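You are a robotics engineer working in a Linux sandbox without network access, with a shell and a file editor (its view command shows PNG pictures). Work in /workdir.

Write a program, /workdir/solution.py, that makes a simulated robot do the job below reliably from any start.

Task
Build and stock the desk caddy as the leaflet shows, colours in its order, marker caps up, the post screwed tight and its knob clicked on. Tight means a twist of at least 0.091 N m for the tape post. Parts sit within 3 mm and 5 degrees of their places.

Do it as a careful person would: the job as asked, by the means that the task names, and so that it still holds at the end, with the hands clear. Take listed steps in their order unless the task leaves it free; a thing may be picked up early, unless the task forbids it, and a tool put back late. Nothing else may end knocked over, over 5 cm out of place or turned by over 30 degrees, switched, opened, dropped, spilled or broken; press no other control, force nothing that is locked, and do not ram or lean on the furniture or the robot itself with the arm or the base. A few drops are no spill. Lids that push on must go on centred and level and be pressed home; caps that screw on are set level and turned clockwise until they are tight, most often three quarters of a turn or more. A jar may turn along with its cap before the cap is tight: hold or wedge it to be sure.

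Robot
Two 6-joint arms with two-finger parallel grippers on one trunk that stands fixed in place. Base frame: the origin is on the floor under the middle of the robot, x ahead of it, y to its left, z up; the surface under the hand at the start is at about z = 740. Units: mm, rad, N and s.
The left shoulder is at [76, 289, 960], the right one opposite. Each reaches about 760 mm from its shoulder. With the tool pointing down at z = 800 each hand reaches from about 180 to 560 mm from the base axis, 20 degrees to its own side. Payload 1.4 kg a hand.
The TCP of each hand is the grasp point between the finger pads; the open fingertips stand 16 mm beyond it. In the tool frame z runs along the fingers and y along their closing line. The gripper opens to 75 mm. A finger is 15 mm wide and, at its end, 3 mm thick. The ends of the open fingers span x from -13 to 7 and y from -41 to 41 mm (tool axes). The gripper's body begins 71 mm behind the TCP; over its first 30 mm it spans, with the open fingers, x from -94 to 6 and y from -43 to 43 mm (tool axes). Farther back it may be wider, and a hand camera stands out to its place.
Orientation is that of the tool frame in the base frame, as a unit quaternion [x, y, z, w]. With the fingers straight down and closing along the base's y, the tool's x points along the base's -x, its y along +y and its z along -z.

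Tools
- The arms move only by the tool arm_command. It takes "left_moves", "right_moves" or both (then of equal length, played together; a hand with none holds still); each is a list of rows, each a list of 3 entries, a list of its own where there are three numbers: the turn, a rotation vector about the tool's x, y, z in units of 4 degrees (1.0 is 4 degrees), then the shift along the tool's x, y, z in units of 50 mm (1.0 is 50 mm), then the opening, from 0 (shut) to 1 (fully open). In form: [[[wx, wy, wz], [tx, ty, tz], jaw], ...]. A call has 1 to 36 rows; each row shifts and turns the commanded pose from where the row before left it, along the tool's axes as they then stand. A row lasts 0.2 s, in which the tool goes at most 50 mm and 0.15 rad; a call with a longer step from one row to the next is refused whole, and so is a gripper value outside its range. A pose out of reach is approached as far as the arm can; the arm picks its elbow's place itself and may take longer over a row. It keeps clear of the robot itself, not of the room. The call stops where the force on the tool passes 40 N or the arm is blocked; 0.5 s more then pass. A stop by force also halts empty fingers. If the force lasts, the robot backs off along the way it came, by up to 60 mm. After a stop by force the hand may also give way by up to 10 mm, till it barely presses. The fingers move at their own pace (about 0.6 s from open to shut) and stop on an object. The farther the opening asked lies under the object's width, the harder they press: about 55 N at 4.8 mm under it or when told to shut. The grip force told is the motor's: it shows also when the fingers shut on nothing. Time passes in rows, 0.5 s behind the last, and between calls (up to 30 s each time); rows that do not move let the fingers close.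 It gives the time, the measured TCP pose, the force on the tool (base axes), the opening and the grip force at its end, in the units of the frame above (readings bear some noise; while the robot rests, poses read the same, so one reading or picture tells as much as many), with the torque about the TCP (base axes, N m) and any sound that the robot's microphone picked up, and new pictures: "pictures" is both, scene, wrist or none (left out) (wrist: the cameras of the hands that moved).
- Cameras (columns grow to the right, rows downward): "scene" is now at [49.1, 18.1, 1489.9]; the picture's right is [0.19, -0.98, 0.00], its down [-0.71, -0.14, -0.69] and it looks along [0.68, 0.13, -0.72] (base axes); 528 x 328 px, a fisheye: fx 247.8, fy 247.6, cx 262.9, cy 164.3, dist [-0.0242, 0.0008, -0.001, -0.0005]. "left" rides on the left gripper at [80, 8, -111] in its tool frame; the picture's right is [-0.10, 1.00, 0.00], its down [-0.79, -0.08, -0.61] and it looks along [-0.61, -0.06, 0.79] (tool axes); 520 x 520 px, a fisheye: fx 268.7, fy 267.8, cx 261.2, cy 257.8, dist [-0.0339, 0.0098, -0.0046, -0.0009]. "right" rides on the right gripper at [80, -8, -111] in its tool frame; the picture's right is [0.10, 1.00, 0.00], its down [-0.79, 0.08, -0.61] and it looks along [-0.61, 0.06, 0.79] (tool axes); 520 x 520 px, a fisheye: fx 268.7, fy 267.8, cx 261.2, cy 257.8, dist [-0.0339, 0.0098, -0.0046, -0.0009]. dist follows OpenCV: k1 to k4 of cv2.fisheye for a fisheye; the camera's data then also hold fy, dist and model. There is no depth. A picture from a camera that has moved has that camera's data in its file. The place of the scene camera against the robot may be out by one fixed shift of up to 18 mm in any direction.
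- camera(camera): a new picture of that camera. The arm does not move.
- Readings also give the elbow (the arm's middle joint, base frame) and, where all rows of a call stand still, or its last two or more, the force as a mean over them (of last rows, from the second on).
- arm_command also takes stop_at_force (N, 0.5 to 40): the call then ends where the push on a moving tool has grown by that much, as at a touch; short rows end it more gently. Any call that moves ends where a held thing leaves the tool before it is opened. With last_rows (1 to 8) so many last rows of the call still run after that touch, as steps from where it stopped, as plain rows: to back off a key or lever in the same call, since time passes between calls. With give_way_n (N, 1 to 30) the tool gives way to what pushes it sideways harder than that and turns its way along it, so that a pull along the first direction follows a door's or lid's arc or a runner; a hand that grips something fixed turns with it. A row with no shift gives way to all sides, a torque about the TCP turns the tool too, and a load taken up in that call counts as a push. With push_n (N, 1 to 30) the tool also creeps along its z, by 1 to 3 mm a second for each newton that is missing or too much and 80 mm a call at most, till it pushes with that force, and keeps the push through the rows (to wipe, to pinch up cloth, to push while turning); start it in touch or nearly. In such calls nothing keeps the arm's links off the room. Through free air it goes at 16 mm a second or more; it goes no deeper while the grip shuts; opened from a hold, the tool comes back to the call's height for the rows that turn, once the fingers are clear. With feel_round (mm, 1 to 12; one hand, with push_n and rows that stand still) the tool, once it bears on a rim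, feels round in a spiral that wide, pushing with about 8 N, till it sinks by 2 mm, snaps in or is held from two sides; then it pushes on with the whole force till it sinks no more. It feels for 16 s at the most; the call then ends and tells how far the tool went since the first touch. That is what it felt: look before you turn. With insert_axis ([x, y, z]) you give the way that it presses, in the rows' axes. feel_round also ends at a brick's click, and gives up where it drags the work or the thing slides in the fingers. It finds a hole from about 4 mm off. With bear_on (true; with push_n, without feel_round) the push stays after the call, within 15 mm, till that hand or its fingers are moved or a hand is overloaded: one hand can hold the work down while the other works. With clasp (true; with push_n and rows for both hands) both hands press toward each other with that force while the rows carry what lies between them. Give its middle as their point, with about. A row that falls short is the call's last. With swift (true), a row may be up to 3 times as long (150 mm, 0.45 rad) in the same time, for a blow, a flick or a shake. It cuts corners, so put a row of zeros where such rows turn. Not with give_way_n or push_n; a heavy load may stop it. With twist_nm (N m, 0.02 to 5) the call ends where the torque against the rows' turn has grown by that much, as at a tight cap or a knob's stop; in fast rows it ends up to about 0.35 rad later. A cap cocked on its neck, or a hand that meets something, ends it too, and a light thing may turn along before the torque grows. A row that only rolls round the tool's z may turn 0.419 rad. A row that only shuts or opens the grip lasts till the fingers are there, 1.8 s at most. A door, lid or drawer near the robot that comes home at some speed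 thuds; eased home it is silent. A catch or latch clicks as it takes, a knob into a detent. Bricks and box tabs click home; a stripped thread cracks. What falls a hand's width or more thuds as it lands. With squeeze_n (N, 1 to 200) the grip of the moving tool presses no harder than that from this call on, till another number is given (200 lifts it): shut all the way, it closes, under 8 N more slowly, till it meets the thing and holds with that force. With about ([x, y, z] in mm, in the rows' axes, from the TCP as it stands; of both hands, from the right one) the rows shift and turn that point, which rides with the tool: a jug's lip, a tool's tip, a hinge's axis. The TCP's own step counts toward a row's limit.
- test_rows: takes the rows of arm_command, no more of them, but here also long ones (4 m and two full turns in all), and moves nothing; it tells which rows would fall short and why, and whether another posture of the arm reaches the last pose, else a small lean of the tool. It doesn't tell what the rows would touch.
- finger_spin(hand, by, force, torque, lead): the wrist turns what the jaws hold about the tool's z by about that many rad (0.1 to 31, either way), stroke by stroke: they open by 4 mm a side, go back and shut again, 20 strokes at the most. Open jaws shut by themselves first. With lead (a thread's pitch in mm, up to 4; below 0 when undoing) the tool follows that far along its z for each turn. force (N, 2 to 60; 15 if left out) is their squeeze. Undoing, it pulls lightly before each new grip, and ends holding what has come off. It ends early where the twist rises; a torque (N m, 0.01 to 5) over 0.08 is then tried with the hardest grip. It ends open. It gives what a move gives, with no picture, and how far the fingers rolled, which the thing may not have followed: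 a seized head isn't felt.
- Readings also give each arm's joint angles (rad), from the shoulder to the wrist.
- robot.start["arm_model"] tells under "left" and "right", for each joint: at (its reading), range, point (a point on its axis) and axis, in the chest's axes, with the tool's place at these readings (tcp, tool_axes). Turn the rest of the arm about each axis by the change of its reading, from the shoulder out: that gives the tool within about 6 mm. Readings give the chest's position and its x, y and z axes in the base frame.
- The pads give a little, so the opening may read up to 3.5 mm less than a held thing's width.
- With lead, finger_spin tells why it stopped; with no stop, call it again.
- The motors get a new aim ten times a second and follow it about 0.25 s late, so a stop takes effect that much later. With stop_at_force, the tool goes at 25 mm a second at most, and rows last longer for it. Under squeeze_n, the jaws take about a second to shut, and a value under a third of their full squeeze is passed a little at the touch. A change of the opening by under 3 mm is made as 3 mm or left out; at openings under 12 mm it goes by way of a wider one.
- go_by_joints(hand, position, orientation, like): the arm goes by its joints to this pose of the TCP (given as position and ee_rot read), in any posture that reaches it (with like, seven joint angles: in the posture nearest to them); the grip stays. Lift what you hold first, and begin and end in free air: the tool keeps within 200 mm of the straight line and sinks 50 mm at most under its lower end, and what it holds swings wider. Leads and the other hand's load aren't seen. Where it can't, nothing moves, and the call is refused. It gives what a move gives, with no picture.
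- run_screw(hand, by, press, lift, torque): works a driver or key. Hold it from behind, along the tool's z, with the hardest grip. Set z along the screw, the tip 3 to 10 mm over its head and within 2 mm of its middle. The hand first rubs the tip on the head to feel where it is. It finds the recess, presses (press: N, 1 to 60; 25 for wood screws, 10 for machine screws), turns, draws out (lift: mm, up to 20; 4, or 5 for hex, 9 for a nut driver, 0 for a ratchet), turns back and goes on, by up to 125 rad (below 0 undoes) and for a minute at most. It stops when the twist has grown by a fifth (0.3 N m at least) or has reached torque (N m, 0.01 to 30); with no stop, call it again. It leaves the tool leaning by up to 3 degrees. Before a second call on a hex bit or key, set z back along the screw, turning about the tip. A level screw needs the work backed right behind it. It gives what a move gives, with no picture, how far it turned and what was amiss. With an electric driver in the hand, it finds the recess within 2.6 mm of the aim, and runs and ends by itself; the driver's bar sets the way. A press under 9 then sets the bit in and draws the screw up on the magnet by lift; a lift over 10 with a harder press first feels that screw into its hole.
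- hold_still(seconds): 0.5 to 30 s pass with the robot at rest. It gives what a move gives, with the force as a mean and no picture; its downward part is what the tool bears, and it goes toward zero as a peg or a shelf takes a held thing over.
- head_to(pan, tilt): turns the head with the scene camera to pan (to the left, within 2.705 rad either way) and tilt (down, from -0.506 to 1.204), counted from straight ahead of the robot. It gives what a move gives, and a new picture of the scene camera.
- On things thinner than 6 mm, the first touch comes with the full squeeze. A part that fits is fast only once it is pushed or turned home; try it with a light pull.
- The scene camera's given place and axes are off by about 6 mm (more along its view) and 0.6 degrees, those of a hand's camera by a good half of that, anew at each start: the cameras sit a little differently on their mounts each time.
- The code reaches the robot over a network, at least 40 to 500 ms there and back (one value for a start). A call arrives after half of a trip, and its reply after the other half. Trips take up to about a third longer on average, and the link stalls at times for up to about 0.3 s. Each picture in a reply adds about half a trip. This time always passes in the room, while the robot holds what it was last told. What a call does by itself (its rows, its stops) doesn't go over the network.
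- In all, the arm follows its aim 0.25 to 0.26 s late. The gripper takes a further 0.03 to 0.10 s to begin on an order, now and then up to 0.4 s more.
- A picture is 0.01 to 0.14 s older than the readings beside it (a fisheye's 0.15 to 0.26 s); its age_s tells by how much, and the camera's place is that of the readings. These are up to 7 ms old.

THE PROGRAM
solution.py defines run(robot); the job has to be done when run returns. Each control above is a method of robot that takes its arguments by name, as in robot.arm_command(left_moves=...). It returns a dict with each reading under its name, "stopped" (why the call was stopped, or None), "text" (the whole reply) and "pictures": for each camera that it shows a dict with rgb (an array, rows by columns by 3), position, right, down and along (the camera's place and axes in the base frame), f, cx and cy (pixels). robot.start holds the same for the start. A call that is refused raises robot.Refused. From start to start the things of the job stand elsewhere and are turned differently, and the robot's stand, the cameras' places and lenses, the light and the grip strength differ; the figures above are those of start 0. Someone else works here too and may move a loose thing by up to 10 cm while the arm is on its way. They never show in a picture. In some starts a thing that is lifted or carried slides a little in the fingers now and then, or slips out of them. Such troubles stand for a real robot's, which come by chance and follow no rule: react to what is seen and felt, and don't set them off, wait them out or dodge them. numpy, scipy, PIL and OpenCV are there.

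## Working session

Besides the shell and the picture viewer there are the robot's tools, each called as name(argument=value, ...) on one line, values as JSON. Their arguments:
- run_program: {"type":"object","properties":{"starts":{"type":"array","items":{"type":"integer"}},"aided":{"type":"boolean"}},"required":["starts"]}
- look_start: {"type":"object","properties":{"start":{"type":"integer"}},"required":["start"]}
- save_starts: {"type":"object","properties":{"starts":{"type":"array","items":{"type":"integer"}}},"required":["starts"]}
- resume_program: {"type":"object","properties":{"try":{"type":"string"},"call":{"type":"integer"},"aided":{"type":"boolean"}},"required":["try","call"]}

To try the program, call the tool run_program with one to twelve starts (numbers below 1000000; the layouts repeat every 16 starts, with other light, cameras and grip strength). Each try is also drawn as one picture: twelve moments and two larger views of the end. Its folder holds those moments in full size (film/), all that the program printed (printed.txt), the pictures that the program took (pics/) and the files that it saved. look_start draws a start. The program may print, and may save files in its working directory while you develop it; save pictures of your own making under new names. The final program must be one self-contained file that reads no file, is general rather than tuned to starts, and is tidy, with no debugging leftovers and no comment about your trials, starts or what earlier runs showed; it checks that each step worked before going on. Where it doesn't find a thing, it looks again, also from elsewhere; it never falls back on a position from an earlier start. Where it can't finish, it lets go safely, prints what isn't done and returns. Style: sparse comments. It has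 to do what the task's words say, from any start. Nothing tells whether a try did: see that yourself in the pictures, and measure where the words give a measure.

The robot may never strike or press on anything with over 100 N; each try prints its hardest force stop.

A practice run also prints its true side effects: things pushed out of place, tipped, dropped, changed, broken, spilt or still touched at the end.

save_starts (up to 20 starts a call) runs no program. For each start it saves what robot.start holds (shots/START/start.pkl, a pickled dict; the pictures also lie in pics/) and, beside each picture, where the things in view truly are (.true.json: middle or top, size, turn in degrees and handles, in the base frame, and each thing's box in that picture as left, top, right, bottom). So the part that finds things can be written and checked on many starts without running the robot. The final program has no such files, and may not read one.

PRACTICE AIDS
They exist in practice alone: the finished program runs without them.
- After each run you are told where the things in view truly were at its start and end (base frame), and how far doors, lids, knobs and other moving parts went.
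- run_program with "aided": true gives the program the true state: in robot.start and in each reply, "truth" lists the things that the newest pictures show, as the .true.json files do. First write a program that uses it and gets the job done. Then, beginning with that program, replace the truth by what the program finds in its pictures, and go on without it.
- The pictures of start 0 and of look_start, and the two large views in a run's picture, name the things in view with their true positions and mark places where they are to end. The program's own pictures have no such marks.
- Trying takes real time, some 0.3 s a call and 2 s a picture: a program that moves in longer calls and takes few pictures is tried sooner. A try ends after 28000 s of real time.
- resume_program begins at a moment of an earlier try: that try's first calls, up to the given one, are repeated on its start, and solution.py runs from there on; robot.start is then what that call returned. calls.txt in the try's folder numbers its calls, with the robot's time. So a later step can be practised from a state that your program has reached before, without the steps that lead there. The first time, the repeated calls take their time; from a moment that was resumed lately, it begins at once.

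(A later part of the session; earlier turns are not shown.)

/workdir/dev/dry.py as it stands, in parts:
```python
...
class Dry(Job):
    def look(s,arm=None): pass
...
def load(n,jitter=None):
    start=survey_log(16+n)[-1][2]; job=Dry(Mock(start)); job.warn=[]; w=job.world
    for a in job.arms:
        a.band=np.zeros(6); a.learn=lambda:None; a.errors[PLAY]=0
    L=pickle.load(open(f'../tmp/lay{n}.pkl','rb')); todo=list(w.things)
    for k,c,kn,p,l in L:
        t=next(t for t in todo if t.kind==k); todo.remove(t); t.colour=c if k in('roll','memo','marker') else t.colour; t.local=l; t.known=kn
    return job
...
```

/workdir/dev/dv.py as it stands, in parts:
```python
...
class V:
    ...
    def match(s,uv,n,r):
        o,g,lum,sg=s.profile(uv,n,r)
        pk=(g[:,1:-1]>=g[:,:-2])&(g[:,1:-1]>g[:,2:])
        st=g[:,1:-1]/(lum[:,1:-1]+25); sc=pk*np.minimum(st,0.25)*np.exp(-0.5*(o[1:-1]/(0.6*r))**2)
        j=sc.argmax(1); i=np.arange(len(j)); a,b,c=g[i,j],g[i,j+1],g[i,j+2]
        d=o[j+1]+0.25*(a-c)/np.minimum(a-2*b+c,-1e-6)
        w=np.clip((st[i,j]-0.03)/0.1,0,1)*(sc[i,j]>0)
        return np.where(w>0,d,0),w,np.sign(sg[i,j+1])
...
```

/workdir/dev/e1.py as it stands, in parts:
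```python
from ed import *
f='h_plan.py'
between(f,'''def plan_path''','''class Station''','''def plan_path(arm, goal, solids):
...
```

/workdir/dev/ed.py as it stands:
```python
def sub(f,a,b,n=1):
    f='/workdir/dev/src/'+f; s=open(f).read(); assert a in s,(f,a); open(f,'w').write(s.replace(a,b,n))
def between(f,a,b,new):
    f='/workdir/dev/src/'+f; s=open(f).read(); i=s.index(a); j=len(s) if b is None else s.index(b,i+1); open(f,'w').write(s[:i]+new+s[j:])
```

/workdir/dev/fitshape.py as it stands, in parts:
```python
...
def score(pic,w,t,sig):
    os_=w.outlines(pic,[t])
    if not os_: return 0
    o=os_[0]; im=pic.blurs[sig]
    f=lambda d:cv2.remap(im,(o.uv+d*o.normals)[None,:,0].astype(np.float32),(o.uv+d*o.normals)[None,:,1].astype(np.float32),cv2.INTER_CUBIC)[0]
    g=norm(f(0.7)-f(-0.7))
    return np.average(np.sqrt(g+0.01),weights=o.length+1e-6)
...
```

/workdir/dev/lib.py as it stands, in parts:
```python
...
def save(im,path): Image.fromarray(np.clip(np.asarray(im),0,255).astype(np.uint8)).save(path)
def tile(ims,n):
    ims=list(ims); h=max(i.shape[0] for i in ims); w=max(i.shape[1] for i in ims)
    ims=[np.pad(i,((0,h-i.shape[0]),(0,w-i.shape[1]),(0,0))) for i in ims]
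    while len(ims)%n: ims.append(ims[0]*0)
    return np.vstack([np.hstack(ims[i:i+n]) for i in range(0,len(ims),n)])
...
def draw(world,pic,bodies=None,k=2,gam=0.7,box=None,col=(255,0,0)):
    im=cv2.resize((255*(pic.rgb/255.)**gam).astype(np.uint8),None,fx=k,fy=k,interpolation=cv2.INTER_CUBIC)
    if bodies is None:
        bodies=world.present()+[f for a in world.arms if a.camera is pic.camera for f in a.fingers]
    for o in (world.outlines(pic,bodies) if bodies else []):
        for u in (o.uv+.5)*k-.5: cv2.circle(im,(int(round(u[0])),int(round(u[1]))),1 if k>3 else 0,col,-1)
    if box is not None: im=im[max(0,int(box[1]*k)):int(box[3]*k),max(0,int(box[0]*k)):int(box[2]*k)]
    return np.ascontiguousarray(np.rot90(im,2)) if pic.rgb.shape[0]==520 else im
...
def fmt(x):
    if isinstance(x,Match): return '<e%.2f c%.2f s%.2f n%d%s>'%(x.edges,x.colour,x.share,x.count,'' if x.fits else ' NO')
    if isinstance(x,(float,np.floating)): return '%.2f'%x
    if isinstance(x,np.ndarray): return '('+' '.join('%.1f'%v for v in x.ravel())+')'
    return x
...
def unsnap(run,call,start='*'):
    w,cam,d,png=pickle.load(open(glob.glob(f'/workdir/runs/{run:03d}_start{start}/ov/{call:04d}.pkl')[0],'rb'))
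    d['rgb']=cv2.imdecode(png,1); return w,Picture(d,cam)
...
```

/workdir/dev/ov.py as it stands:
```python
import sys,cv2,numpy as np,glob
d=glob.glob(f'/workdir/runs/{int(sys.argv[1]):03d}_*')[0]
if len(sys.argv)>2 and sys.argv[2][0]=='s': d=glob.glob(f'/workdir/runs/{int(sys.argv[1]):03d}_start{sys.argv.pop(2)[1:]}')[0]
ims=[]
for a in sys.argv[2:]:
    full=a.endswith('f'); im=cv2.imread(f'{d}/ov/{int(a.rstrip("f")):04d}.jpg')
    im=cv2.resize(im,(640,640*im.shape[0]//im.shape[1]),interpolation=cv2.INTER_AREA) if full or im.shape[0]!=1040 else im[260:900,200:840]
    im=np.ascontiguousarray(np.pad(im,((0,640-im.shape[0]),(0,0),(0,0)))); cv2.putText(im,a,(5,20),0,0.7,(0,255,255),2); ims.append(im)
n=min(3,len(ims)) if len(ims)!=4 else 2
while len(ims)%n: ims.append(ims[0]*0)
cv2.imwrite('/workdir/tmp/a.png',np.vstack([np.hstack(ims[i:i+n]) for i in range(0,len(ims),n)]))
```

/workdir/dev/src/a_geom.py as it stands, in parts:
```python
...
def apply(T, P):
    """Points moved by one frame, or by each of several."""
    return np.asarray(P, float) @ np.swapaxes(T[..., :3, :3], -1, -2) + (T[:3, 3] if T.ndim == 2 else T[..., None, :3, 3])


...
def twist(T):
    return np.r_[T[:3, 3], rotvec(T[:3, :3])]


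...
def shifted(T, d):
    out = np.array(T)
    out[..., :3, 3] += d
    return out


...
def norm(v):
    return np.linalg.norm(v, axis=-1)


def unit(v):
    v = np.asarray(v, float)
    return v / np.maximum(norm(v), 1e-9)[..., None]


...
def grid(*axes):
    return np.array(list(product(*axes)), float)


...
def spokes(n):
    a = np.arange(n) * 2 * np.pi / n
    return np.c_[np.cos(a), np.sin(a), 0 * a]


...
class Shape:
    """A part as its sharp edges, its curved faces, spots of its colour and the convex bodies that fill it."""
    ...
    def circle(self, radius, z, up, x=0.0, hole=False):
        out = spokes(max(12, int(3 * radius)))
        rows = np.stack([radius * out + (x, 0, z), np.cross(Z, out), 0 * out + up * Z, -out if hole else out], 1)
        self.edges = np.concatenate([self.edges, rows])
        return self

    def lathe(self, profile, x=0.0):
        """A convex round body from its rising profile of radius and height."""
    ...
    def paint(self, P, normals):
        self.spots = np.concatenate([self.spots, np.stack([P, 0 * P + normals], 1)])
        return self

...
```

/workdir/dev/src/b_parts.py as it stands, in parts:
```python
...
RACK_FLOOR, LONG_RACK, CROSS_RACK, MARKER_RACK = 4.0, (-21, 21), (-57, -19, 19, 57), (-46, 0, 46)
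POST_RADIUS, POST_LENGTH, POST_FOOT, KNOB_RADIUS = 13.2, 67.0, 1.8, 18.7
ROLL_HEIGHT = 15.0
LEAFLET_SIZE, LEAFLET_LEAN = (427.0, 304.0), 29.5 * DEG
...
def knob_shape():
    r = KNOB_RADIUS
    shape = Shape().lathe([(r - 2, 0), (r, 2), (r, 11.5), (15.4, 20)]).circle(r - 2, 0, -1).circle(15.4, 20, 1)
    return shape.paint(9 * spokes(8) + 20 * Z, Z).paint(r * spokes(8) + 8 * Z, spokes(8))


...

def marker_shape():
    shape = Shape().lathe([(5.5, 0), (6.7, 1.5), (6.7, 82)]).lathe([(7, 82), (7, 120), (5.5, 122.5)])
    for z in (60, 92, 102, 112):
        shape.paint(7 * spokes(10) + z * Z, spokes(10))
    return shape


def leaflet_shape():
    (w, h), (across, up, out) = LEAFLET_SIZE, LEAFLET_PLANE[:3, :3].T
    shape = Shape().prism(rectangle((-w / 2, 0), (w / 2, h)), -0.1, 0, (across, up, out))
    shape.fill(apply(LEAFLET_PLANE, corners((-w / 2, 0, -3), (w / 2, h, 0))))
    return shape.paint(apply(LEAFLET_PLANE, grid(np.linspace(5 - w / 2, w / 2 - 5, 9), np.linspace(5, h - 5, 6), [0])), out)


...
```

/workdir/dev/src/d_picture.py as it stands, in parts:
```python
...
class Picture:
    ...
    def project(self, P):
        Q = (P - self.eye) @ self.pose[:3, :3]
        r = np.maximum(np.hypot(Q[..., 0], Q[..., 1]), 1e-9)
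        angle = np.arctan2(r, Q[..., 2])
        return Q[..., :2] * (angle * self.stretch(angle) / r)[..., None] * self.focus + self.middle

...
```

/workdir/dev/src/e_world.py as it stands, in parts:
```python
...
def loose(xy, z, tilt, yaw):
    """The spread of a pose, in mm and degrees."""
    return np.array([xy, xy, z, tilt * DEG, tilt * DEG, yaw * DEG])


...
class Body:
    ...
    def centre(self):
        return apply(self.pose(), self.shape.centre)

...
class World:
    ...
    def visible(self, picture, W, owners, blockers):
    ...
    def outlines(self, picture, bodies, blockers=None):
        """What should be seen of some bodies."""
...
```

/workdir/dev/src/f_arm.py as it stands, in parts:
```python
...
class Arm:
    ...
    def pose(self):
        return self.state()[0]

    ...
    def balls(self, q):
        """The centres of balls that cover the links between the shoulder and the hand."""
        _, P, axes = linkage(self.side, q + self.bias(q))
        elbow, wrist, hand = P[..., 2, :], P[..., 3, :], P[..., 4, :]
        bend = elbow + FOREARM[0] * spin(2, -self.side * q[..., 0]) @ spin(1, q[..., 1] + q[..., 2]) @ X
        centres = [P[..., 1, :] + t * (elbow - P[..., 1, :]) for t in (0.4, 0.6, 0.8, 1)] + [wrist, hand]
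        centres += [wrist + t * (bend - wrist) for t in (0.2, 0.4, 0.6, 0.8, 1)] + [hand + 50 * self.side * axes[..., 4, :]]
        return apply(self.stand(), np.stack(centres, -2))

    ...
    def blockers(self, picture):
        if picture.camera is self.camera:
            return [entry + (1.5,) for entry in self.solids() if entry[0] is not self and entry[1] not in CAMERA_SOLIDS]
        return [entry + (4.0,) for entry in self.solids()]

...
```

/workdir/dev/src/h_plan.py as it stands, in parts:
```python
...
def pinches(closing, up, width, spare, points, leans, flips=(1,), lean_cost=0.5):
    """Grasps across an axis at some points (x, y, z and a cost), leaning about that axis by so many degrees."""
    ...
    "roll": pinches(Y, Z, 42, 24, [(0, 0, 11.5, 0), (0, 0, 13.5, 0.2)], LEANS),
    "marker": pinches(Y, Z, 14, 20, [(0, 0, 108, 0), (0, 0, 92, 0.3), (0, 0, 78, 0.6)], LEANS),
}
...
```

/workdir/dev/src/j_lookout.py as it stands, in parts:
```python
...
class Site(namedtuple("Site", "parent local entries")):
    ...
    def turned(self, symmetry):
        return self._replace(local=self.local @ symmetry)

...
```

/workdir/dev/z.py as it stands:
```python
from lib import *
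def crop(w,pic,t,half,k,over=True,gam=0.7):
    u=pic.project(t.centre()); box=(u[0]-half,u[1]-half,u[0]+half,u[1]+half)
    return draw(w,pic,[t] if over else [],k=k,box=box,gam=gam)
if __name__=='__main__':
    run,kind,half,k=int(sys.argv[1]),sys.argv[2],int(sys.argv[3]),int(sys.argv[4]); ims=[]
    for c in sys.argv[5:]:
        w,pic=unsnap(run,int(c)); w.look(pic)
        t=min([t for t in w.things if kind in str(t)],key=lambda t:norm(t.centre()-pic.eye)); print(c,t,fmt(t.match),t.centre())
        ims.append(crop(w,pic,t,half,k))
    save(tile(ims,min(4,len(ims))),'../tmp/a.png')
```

View /workdir/tmp/a.png

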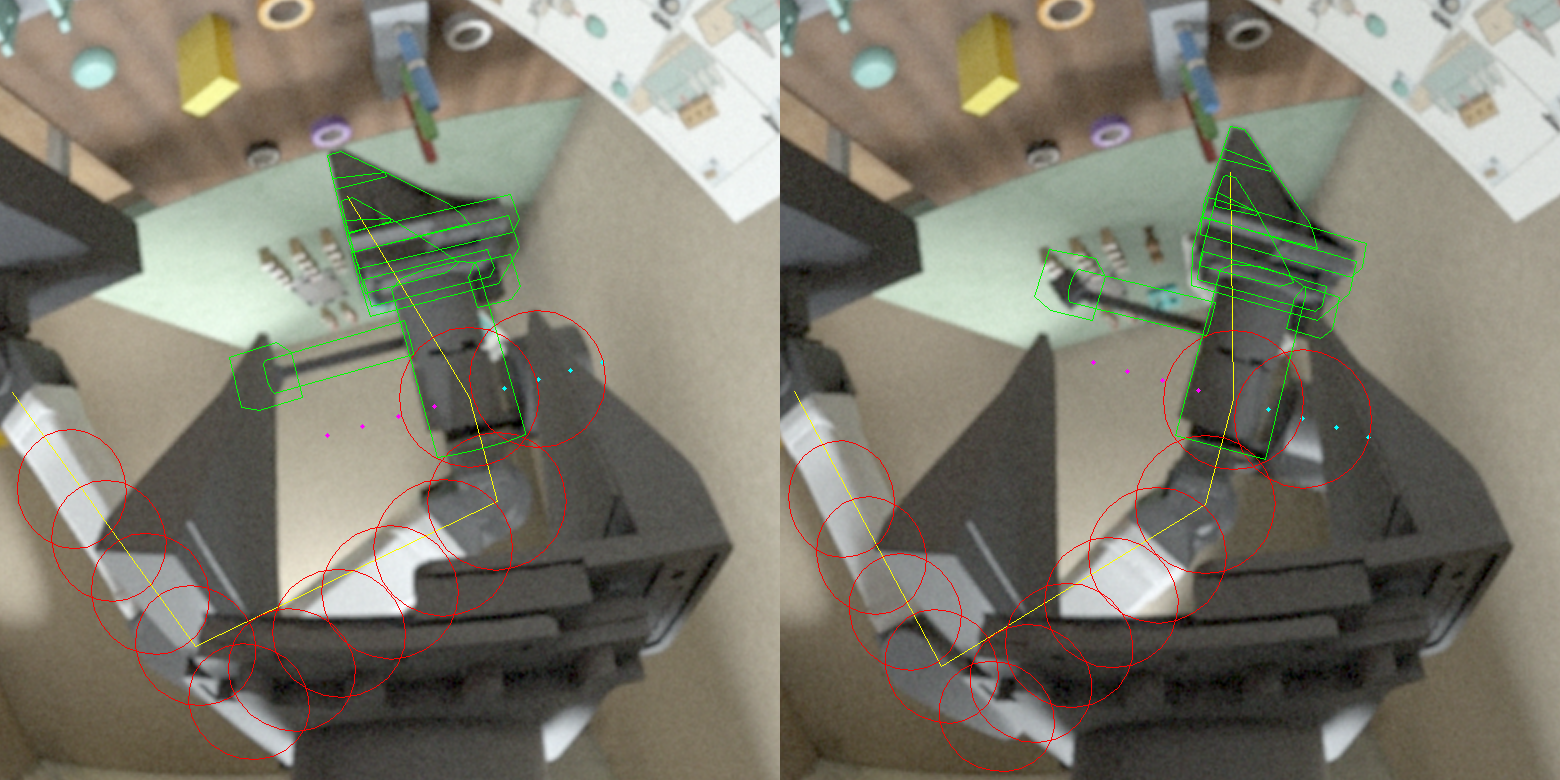

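```bash
cd /workdir/dev; sed -i 's/hand + 50 \* self.side/hand + 58 * self.side/' src/f_arm.py; python ov.py 32 693 695 699 702 704 710
```

```text
(no output)
```

View /workdir/tmp/a.png

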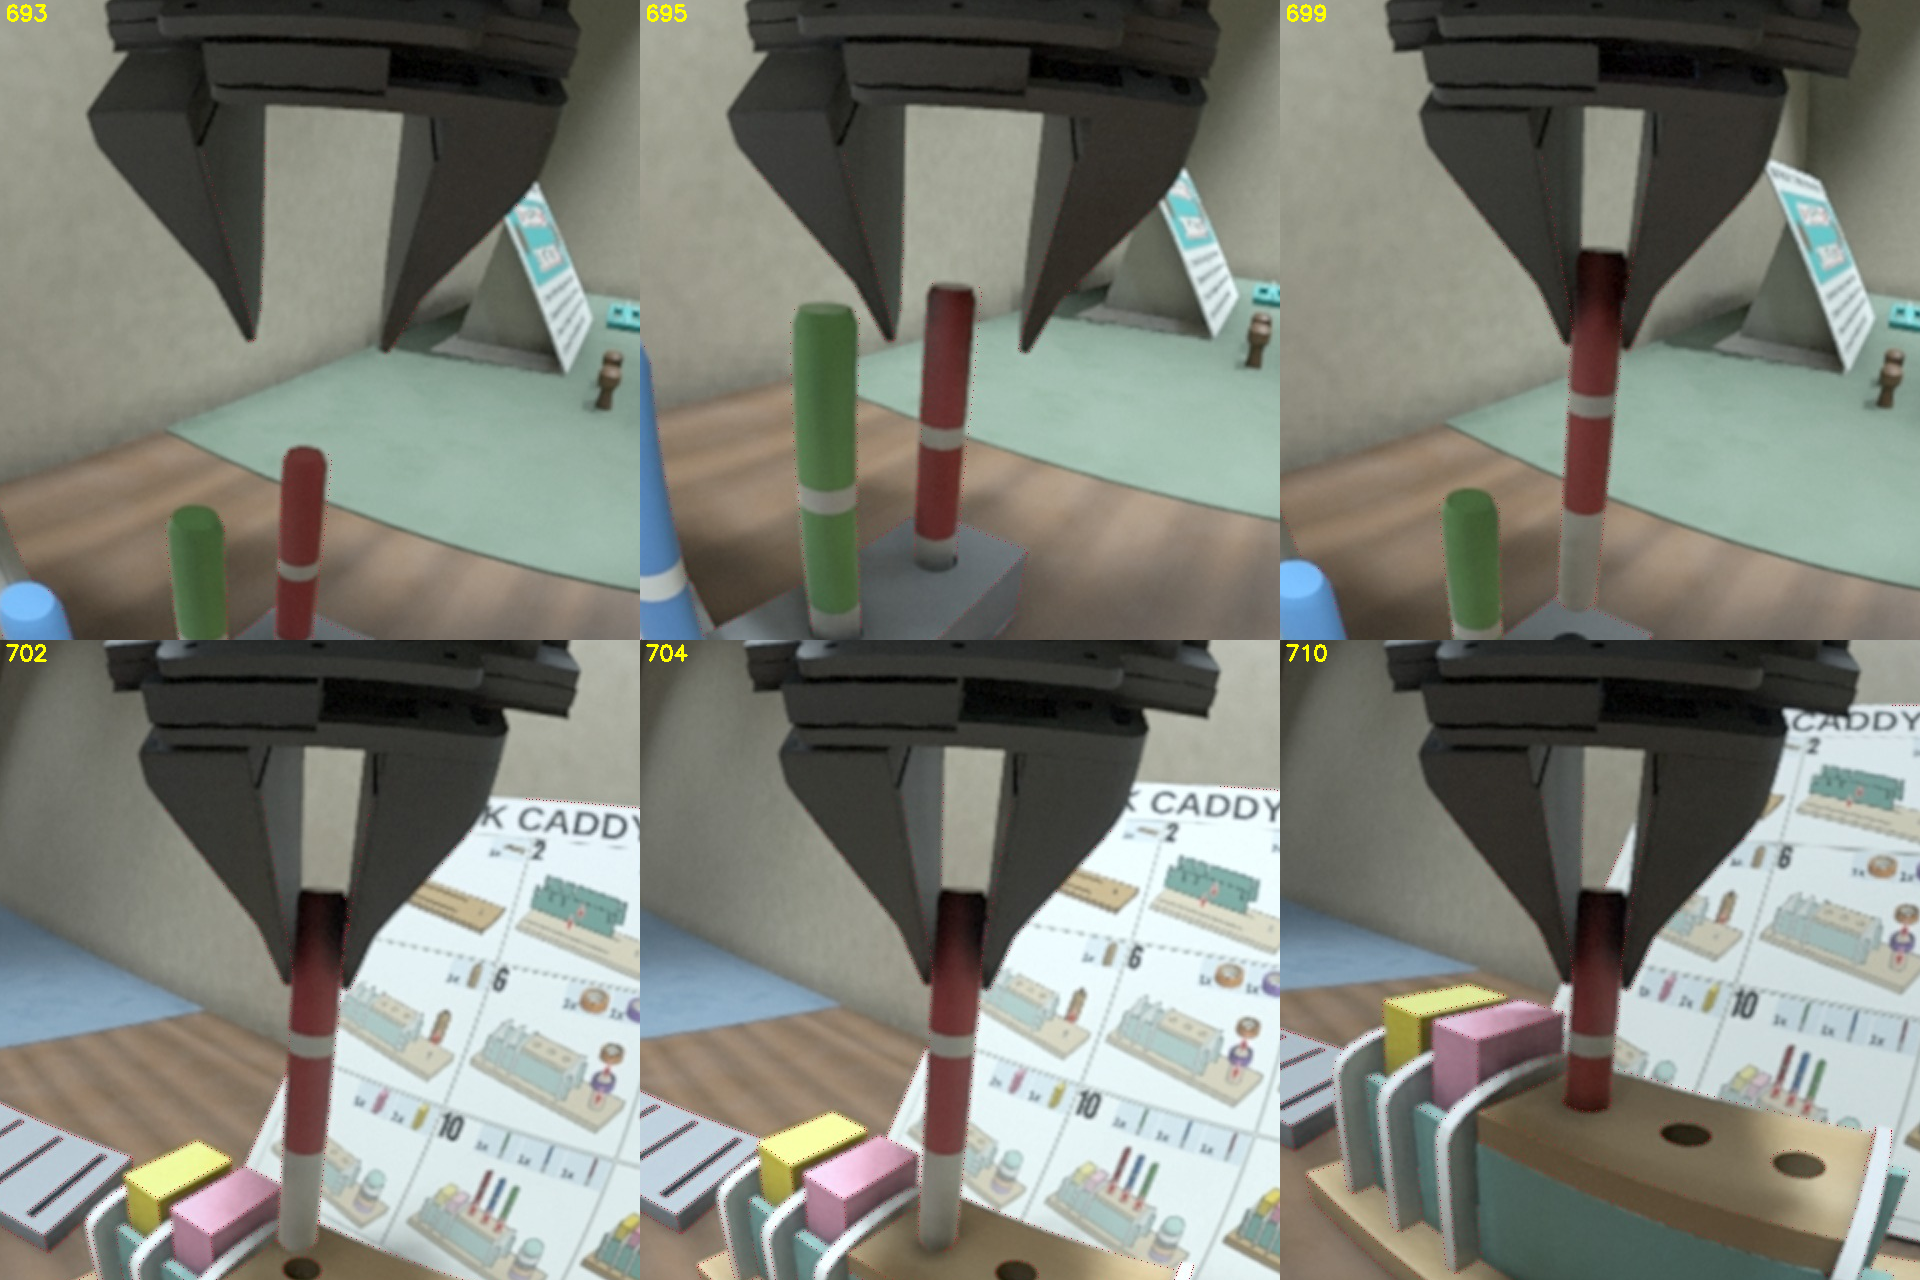

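```bash
cd /workdir/dev; cat fitshape.py f2.py; python - <<'E'
import json,glob
seen=set()
for f in sorted(glob.glob('/workdir/shots/*/pics/*.true.json'))[:30]:
    d=json.load(open(f)); d=d if isinstance(d,list) else d.get('things',d)
    for t in d:
        if t['name'] not in seen: seen.add(t['name']); print({k:v for k,v in t.items() if k in('name','size','centre')})
E
```

```text
from z import *
from scipy.optimize import minimize
def score(pic,w,t,sig):
    os_=w.outlines(pic,[t])
    if not os_: return 0
    o=os_[0]; im=pic.blurs[sig]
    f=lambda d:cv2.remap(im,(o.uv+d*o.normals)[None,:,0].astype(np.float32),(o.uv+d*o.normals)[None,:,1].astype(np.float32),cv2.INTER_CUBIC)[0]
    g=norm(f(0.7)-f(-0.7))
    return np.average(np.sqrt(g+0.01),weights=o.length+1e-6)
def fit(kind,make,p0,shots,free=lambda p:None,half=60):
    V=[]
    for run,c in shots:
        w,pic=unsnap(run,c); ts=[t for t in w.things if t.kind==kind and t.known]; t=min(ts,key=lambda t:norm(t.centre()-pic.eye))
        t.known=False; w.look(pic); t.known=True
        pic.blurs={s:cv2.GaussianBlur(np.log(pic.rgb.astype(np.float32)+15),(0,0),s) for s in (3,1.5,0.7)}; V.append((w,pic,t))
    P0=V[-1][2].pose().copy(); n=len(V)
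    def setp(x):
        SHAPES[kind]=make(*x[2:2+len(p0)])
        for i,(w,pic,t) in enumerate(V): t.parent=None; t.local=shifted(P0,np.r_[x[:2],0]+x[2+len(p0)+2*i:][:2]@pic.pose[:3,:2].T)
    def cost(x,sig):
        setp(x); return -sum(score(pic,w,t,sig) for w,pic,t in V)+0.003*(x[2+len(p0):]**2).sum()
    x=np.r_[0,0,p0,np.zeros(2*n)]; rng=np.random.default_rng(0)
    for sig,st in ((3,2),(1.5,0.8),(0.7,0.4),(0.7,0.15)):
        best=cost(x,sig)
        for it in range(450):
            y=x+rng.normal(size=len(x))*st*(rng.random(len(x))<0.22)*np.r_[np.ones(2+len(p0)),np.full(2*n,0.4)]; c=cost(y,sig)
            if c<best: x,best=y,c
        print(sig,'%.3f'%best,x)
    setp(x); save(tile([crop(w,pic,t,half,4) for w,pic,t in V],min(4,n)),'../tmp/a.png')
from fitshape import *
def knob(dr0,r1,r2,h1,h2,H):
    h1=np.clip(h1,1,5); h2=np.clip(h2,9,17); r0=r1-np.clip(dr0,0.5,4)
    return Shape().lathe([(r0,0),(r1,h1),(r1,h2),(r2,H)]).circle(r0,0,-1).circle(r2,H,1)
def post(r,H,b,hp,c):
    a=3; rp=3.9; hp=np.clip(hp,8,12); c=np.clip(c,0.3,3.5)
    return Shape().lathe([(r-c,0),(r,c),(r,H-a),(r-b,H)]).circle(r-c,0,-1).circle(r-b,H,1).lathe([(rp,H),(rp,H+hp-1),(rp-1,H+hp)]).circle(rp-1,H+hp,1)
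if sys.argv[1]=='k': fit('knob',knob,[2,18.7,15.3,3,14,20.5],[(18,211),(18,213),(18,215),(19,255),(19,257),(19,259),(19,261)])
else: fit('post',post,[13.2,68,2.5,10,2],[(19,229),(19,231),(19,235),(19,237)],half=90)
{'name': 'caddy base', 'centre': [405.0, -30.0, 753.0], 'size': [282.0, 96.0, 26.0]}
{'name': 'long caddy wall', 'centre': [249.0, -31.0, 772.0], 'size': [187.0, 5.0, 57.0]}
{'name': 'caddy cross wall', 'centre': [461.0, 276.0, 777.0], 'size': [78.0, 5.0, 66.0]}
{'name': 'marker plate', 'centre': [402.0, 345.0, 748.0], 'size': [99.0, 55.0, 16.0]}
{'name': 'red felt marker', 'centre': [480.0, -366.0, 805.0], 'size': [14.0, 14.0, 123.0]}
{'name': 'blue felt marker', 'centre': [480.0, -274.0, 805.0], 'size': [14.0, 14.0, 123.0]}
{'name': 'green felt marker', 'centre': [480.0, -320.0, 805.0], 'size': [14.0, 14.0, 123.0]}
{'name': 'yellow memo block', 'centre': [327.0, -243.0, 779.0], 'size': [21.0, 42.0, 78.0]}
{'name': 'pink memo block', 'centre': [298.0, 149.0, 779.0], 'size': [21.0, 42.0, 78.0]}
{'name': 'purple tape roll', 'centre': [396.0, -462.0, 747.0], 'size': [42.0, 42.0, 15.0]}
{'name': 'orange tape roll', 'centre': [396.0, -242.0, 747.0], 'size': [42.0, 42.0, 15.0]}
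{'name': 'black tape roll', 'centre': [314.0, -467.0, 747.0], 'size': [42.0, 42.0, 15.0]}
```

```bash
cd /workdir/dev; python - <<'E'
from z import *
ims=[]
for c in (695,699,704):
    w,pic=unsnap(32,c); w.look(pic); t=[t for t in w.things if str(t)=='red marker'][0]
    u=pic.project(t.centre()); ims.append(draw(w,pic,[t],k=5,box=(u[0]-45,u[1]-110,u[0]+45,u[1]+110),gam=0.6,col=(255,255,0)))
    if c==695:
        t=[t for t in w.things if str(t)=='green marker'][0]; u=pic.project(t.centre()); ims.append(draw(w,pic,[t],k=5,box=(u[0]-45,u[1]-80,u[0]+45,u[1]+140),gam=0.6))
save(tile(ims,4),'../tmp/a.png')
E
```

```text
(no output)
```

View /workdir/tmp/a.png

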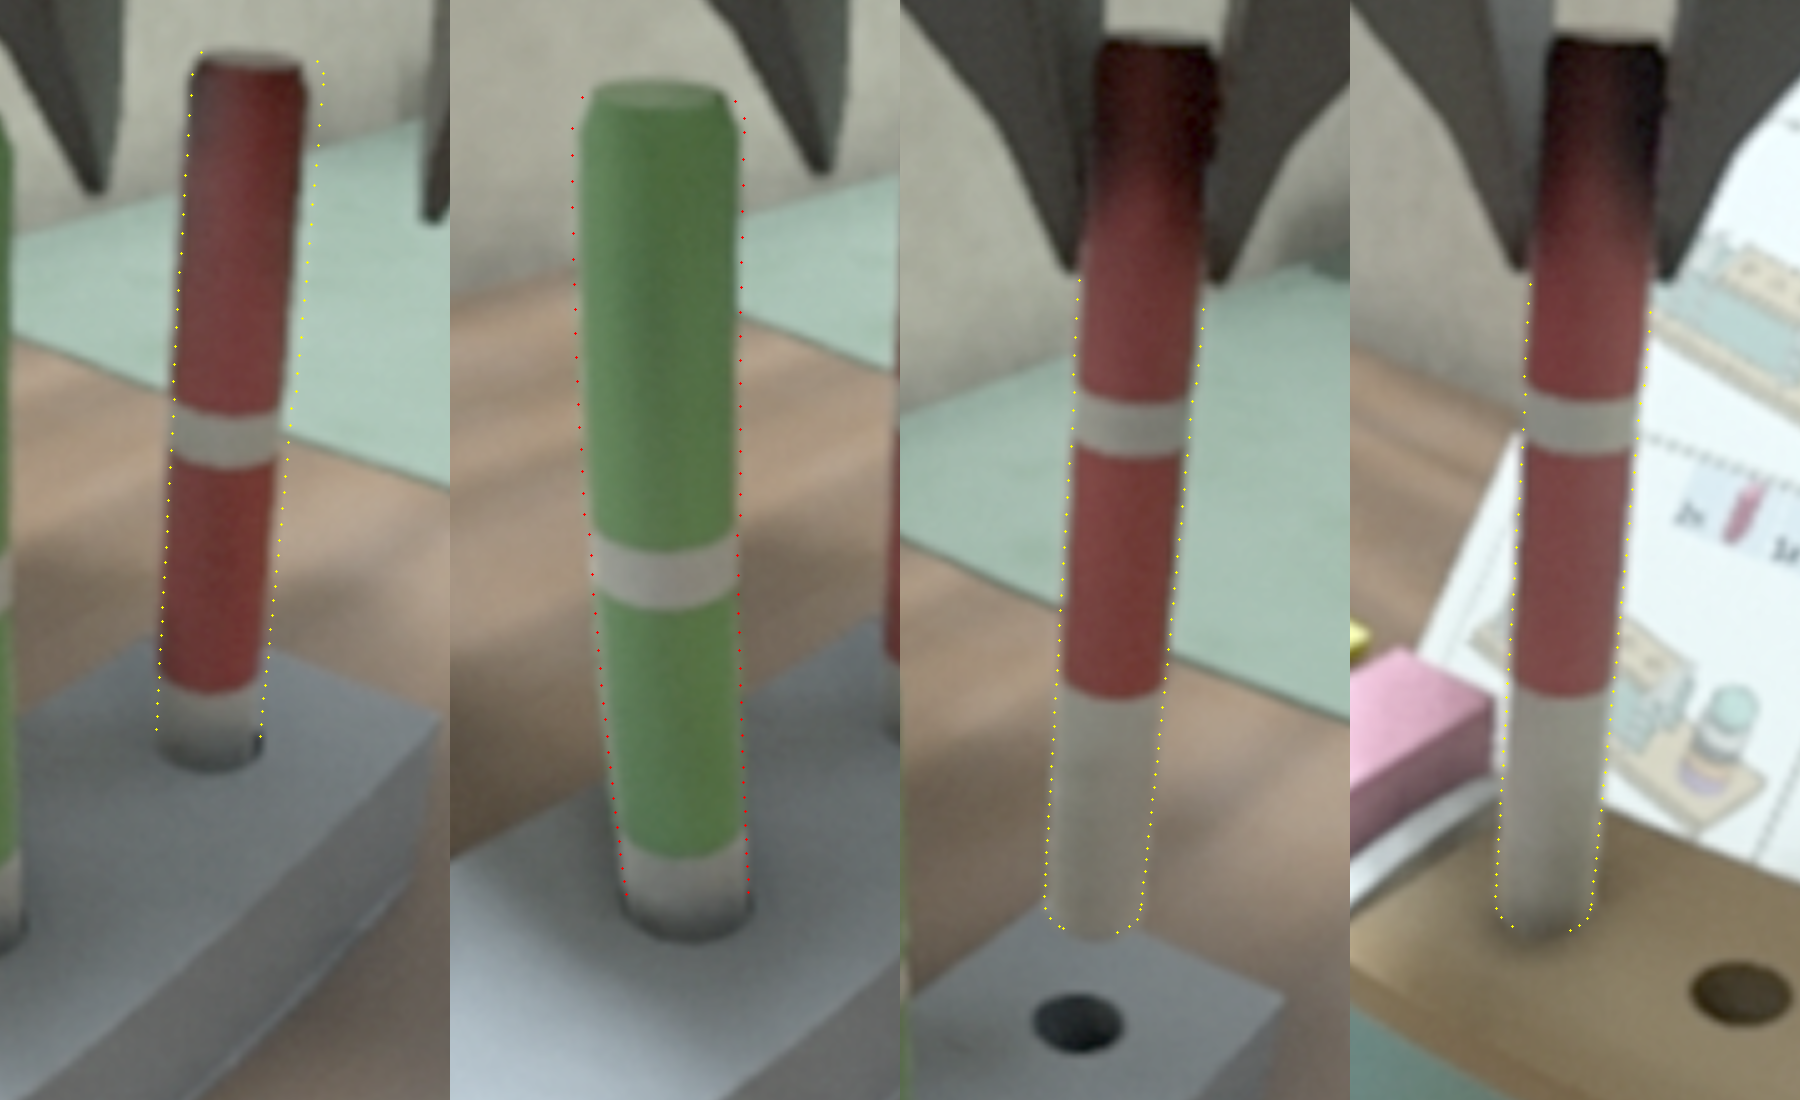

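```bash
cd /workdir/dev; cat > f3.py <<'E'
from fitshape import *
def marker(rc,rb,z1,z2,z3,H,c):
    s=Shape().lathe([(rb-0.8,0),(rb,1),(rb,z3)]).lathe([(rc,z3),(rc,H-3),(rc-c,H)]).circle(rb-0.8,0,-1).circle(rc-c,H,1)
    return s.circle(rb,z1,0).circle(rb,z2,0).circle(rc,z3,0)
V=[]
for c,names in ((695,('red','green')),(693,('red','green','blue'))):
    for name in names:
        w,pic=unsnap(32,c); ms=[t for t in w.things if t.kind=='marker']
        w.look(pic); t=[t for t in ms if t.colour==name][0]
        pic.blurs={s:cv2.GaussianBlur(np.log(pic.rgb.astype(np.float32)+15),(0,0),s) for s in (3,1.5,0.7)}; V.append((w,pic,t,t.pose().copy()))
p0=[6.55,6.2,42,76,82,122.5,1.2]; n=len(V); m=len(p0)
def setp(x):
    SHAPES['marker']=marker(*x[:m])
    for i,(w,pic,t,P) in enumerate(V):
        a=x[m+3*i:][:3]; side=unit(np.cross(Z,P[:3,3]-pic.eye)); t.parent=None
        t.local=turned(shifted(P,a[0]*side+a[2]*Z),a[1]/100*np.cross(Z,side),P[:3,3]+40*Z)
def cost(x,sig):
    setp(x); return -sum(score(pic,w,t,sig) for w,pic,t,_ in V)+0.003*(x[m:]**2).sum()
x=np.r_[p0,np.zeros(3*n)]; rng=np.random.default_rng(0)
for sig,st in ((1.5,1.2),(0.7,0.5),(0.7,0.15)):
    best=cost(x,sig)
    for it in range(700):
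        y=x+rng.normal(size=len(x))*st*(rng.random(len(x))<0.12)*np.r_[0.15,0.15,2,2,2,1,0.3,np.full(3*n,0.4)]; c=cost(y,sig)
        if c<best: x,best=y,c
    print(sig,'%.3f'%best,x)
setp(x); ims=[]
for w,pic,t,_ in V[:2]:
    u=pic.project(t.centre()); ims.append(draw(w,pic,[t],k=4,box=(u[0]-45,u[1]-90,u[0]+45,u[1]+130),gam=0.6,col=(255,255,0)))
save(tile(ims,2),'../tmp/a.png')
E
OMP_NUM_THREADS=1 python f3.py
```

```text
1.5 -2.608 [  6.55   6.21  43.95  76.03  83.09 121.89   1.11   0.97  -0.05  -1.02  -0.05  -0.03   0.05   0.42   0.09  -0.4    0.57  -0.74   0.51  -0.4    0.05   0.35]
0.7 -3.110 [  6.5    6.41  44.04  76.48  83.09 121.92   0.97   0.86   0.08  -1.01  -0.03  -0.08  -0.18   0.42   0.31  -0.48   0.57  -0.97   0.58  -0.45   0.05   0.39]
0.7 -3.116 [  6.5    6.39  44.25  76.45  83.09 121.89   1.     0.77   0.17  -1.03  -0.02  -0.11  -0.18   0.42   0.33  -0.4    0.68  -1.02   0.58  -0.45   0.05   0.39]
```

View /workdir/tmp/a.png

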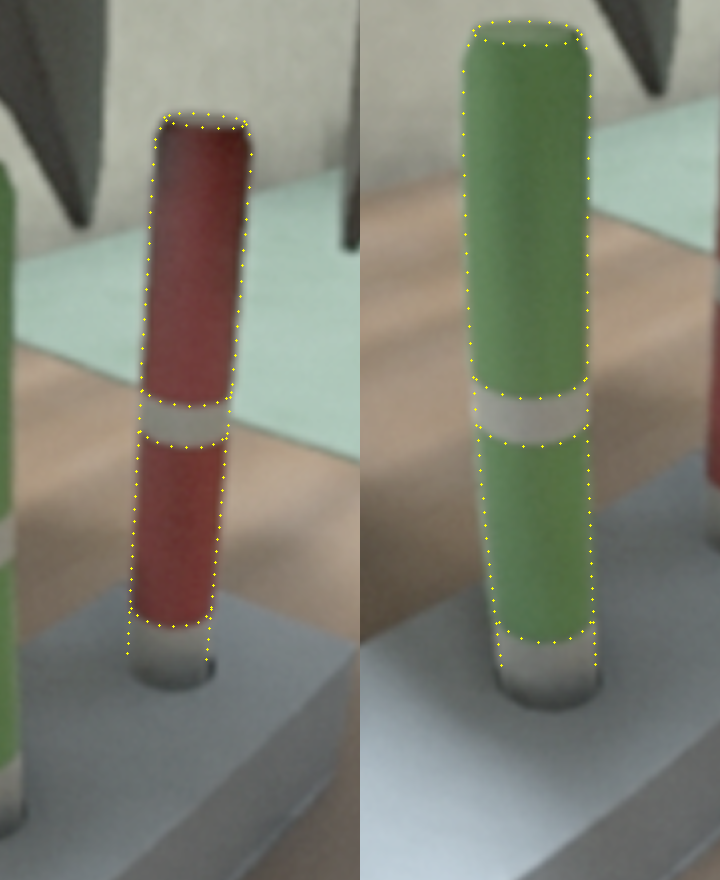

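```bash
cd /workdir/dev; python - <<'E'
from ed import *
between('b_parts.py','''def marker_shape''','''def leaflet_shape''','''def marker_shape():
    r = MARKER_RADIUS
    shape = Shape().lathe([(r - 0.8, 0), (r, 1), (r, 119.3), (r - 1, 122.3)]).circle(r - 0.8, 0, -1).circle(r - 1, 122.3, 1)
    for z in (44.3, 76.6, 83.3):
        shape.circle(r, z, 0)
    for z in (52, 68, 92, 102, 112):
        shape.paint(r * spokes(10) + z * Z, spokes(10))
    return shape


''')
sub('b_parts.py','ROLL_HEIGHT = 15.0','ROLL_HEIGHT, MARKER_RADIUS = 15.0, 6.45')
sub('h_plan.py','pinches(Y, Z, 14, 20,','pinches(Y, Z, 2 * MARKER_RADIUS, 20,')
E
python - <<'E'
from z import *
w,pic=unsnap(32,699); w.look(pic); t=[t for t in w.things if str(t)=='red marker'][0]; a=w.arms[1]; print(fmt(t.match),twist(t.local@a.grasp.tool)/loose(1,1,1,1)); L=t.local
for c in (702,704):
    w,pic=unsnap(32,c); t=[t for t in w.things if str(t)=='red marker'][0]; t.local=L; w.look(pic); print(fmt(t.match),twist(t.local@a.grasp.tool)/loose(1,1,1,1)); L=t.local
E
python z.py 32 knob 55 4 589 596 601 612
```

```text
<e0.81 c0.61 s0.83 n137> [-1.33 -0.17 -2.79 -0.26 -0.78  0.23]
<e0.90 c0.57 s0.88 n146> [-1.21 -0.07 -2.79 -0.15 -1.    0.13]
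<e0.86 c0.58 s0.84 n139> [-1.31 -0.09 -2.87 -0.16 -0.74  0.12]
589 knob <e0.80 c0.94 s0.91 n105> [ 366.76 -309.57  748.36]
596 knob <e0.92 c0.93 s0.78 n87> [ 368.3  -309.64  776.46]
601 knob <e0.64 c0.95 s0.77 n85> [499.17 -17.02 839.06]
612 knob <e0.68 c0.93 s0.85 n99> [500.64 -15.67 826.23]
```

View /workdir/tmp/a.png

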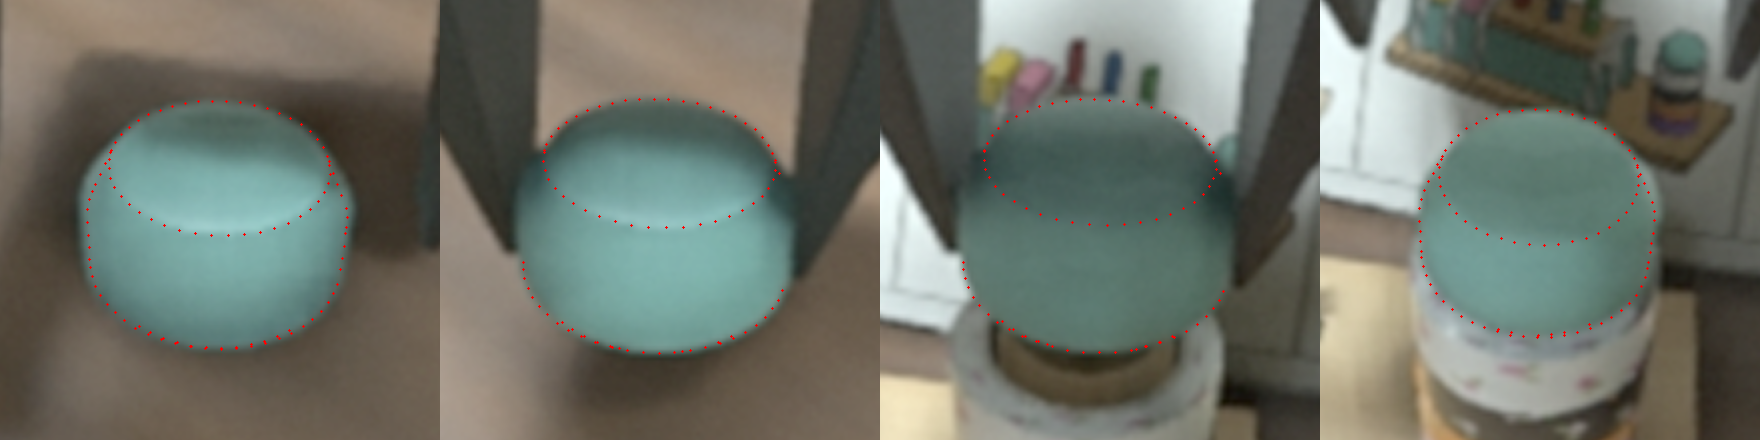

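```bash
cd /workdir/dev; OMP_NUM_THREADS=1 python - <<'E'
from z import *
def knob(r,h,rt,H):
    s=Shape().lathe([(r-2,0),(r,2),(r,h),(rt,H)]).circle(r-2,0,-1).circle(rt,H,1)
    return s.paint(9*spokes(8)+H*Z,Z).paint(r*spokes(8)+8*Z,spokes(8))
for p in [(18.7,11.5,15.4,20),(18.9,14,15.2,20),(19.2,14,15.2,20),(18.9,15.5,15.2,20),(19.2,15.5,15,20),(19.2,14,15,19.5),(19.2,15,15.3,20.7)]:
    SHAPES['knob']=knob(*p); out=[]
    for run,c in [(32,571),(32,587),(32,589),(32,596),(32,601),(32,612),(18,213),(19,257),(19,261)]:
        try: w,pic=unsnap(run,c); w.look(pic)
        except Exception as e: continue
        t=[t for t in w.things if t.kind=='knob'][0]; out.append(t.match.edges if t.match else 0)
    print(p,np.array(out),np.mean(out).round(3))
E
```

```text
(18.7, 11.5, 15.4, 20) [0.75 0.8  0.8  0.92 0.64 0.68 0.68 0.12 0.15] 0.616
(18.9, 14, 15.2, 20) [0.96 0.97 0.91 0.97 0.72 0.79 0.33 0.08 0.08] 0.646
(19.2, 14, 15.2, 20) [0.92 0.94 0.91 0.97 0.75 0.77 0.65 0.04 0.13] 0.676
(18.9, 15.5, 15.2, 20) [0.97 0.93 0.89 0.95 0.72 0.7  0.4  0.09 0.09] 0.638
(19.2, 15.5, 15, 20) [0.62 0.85 0.84 0.94 0.71 0.67 0.65 0.03 0.14] 0.606
(19.2, 14, 15, 19.5) [0.81 0.94 0.94 0.98 0.7  0.75 0.14 0.02 0.37] 0.627
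(19.2, 15, 15.3, 20.7) [0.84 0.86 0.73 0.83 0.64 0.78 0.25 0.08 0.14] 0.572
```

```bash
cd /workdir/dev; python - <<'E'
from ed import *
sub('b_parts.py','67.0, 1.8, 18.7','67.0, 1.8, 19.0')
sub('b_parts.py','(r, 11.5), (15.4, 20)]).circle(r - 2, 0, -1).circle(15.4, 20, 1)','(r, 14), (15.2, 20)]).circle(r - 2, 0, -1).circle(15.2, 20, 1)')
E
OMP_NUM_THREADS=1 python - <<'E'
from z import *
for run,st,name in ((29,6,'black'),(31,6,'black'),(32,6,'black'),(29,14,'purple')):
    out=[]
    for f in sorted(glob.glob(f'../runs/{run:03d}_start{st}/ov/*.pkl')):
        c=int(f[-8:-4])
        if c>510: break
        w,pic=unsnap(run,c,st); ts=[t for t in w.things if t.kind=='roll' and t.colour==name and t.known]
        if not ts: continue
        pic.arms=[]; o=w.outlines(pic,ts)
        if o and o[0].share>0.6 and norm(ts[0].centre()-pic.eye)<450:
            w.look(pic); m=ts[0].match
            if m: out.append('%d:%.1f/%.1f'%(c,m.edges,m.colour))
    print(run,st,*out[-14:])
E
```

```text
29 6 185:0.2/0.2 193:0.2/0.2
31 6
32 6 469:0.2/0.0 471:0.2/0.0 477:0.2/0.1 481:0.2/0.0 493:0.2/0.0 495:0.2/0.1 501:0.2/0.1 505:0.1/0.0 508:0.2/0.2
29 14 163:1.0/0.8 165:1.0/0.8 218:1.0/0.9 220:1.0/0.9 225:1.0/0.8 227:0.9/0.7 229:1.0/0.7 233:1.0/0.7 237:1.0/0.7 493:0.1/0.0
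```

```bash
cd /workdir/dev; cat > l1.py <<'E'
from lib import *
def rectified(w,pic,k=3):
    t=[t for t in w.things if t.kind=='leaflet'][0]; W,H=LEAFLET_SIZE
    u,v=np.meshgrid(np.arange(-W/2,W/2,1/k),np.arange(H,0,-1/k)); P=apply(t.pose()@LEAFLET_PLANE,np.stack([u,v,0*u],-1).reshape(-1,3))
    uv=pic.project(P).astype(np.float32).reshape(u.shape+(2,)); return cv2.remap(pic.rgb,uv[...,0],uv[...,1],cv2.INTER_CUBIC)
if __name__=='__main__':
    best=[]
    for d in glob.glob('../runs/029_*')+glob.glob('../runs/032_*'):
        for f in sorted(glob.glob(d+'/ov/*.pkl')):
            w,pic=unsnap(int(d[8:11]),int(f[-8:-4]),d.split('start')[1]); t=[t for t in w.things if t.kind=='leaflet'][0]
            if not t.known or pic.rgb.shape[0]!=520: continue
            P=apply(t.pose()@LEAFLET_PLANE,grid((-60,50,160),(30,100,170),[0])); pic.arms=[e for a in w.arms for e in a.blockers(pic)]
            vis=w.visible(pic,P,np.zeros(len(P)),w.blockers(pic,[t])); uv=pic.project(P)
            best.append((vis.mean()**3*cv2.contourArea(cv2.convexHull(uv.astype(np.float32))),d,int(f[-8:-4])))
    best.sort(reverse=True); print(best[:4]); _,d,c=best[0]
    w,pic=unsnap(int(d[8:11]),c,d.split('start')[1]); w.look(pic); save(rectified(w,pic),'../tmp/a.png')
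E
OMP_NUM_THREADS=1 python l1.py; ls ../tmp | head -50 | tr '\n' ' '
```

```text
[(np.float64(12901.842932235217), '../runs/029_start6', 20), (np.float64(12651.214921722392), '../runs/029_start6', 11), (np.float64(11727.502098006016), '../runs/029_start6', 146), (np.float64(10553.139822992438), '../runs/029_start14', 11)]
a.png a0.png a1.png a67.png a72.png b.png ba_008_start0.pkl ba_008_start6.pkl colours.pkl lay0.pkl lay1.pkl lay10.pkl lay11.pkl lay12.pkl lay13.pkl lay14.pkl lay15.pkl lay2.pkl lay3.pkl lay4.pkl lay5.pkl lay6.pkl lay7.pkl lay8.pkl lay9.pkl o1 o2 sc16.png sc17.png sc18.png sc19.png sc20.png sc21.png sc22.png sc23.png sc24.png sc25.png sc26.png sc27.png sc28.png sc29.png sc30.png sc31.png truth.txt 
```

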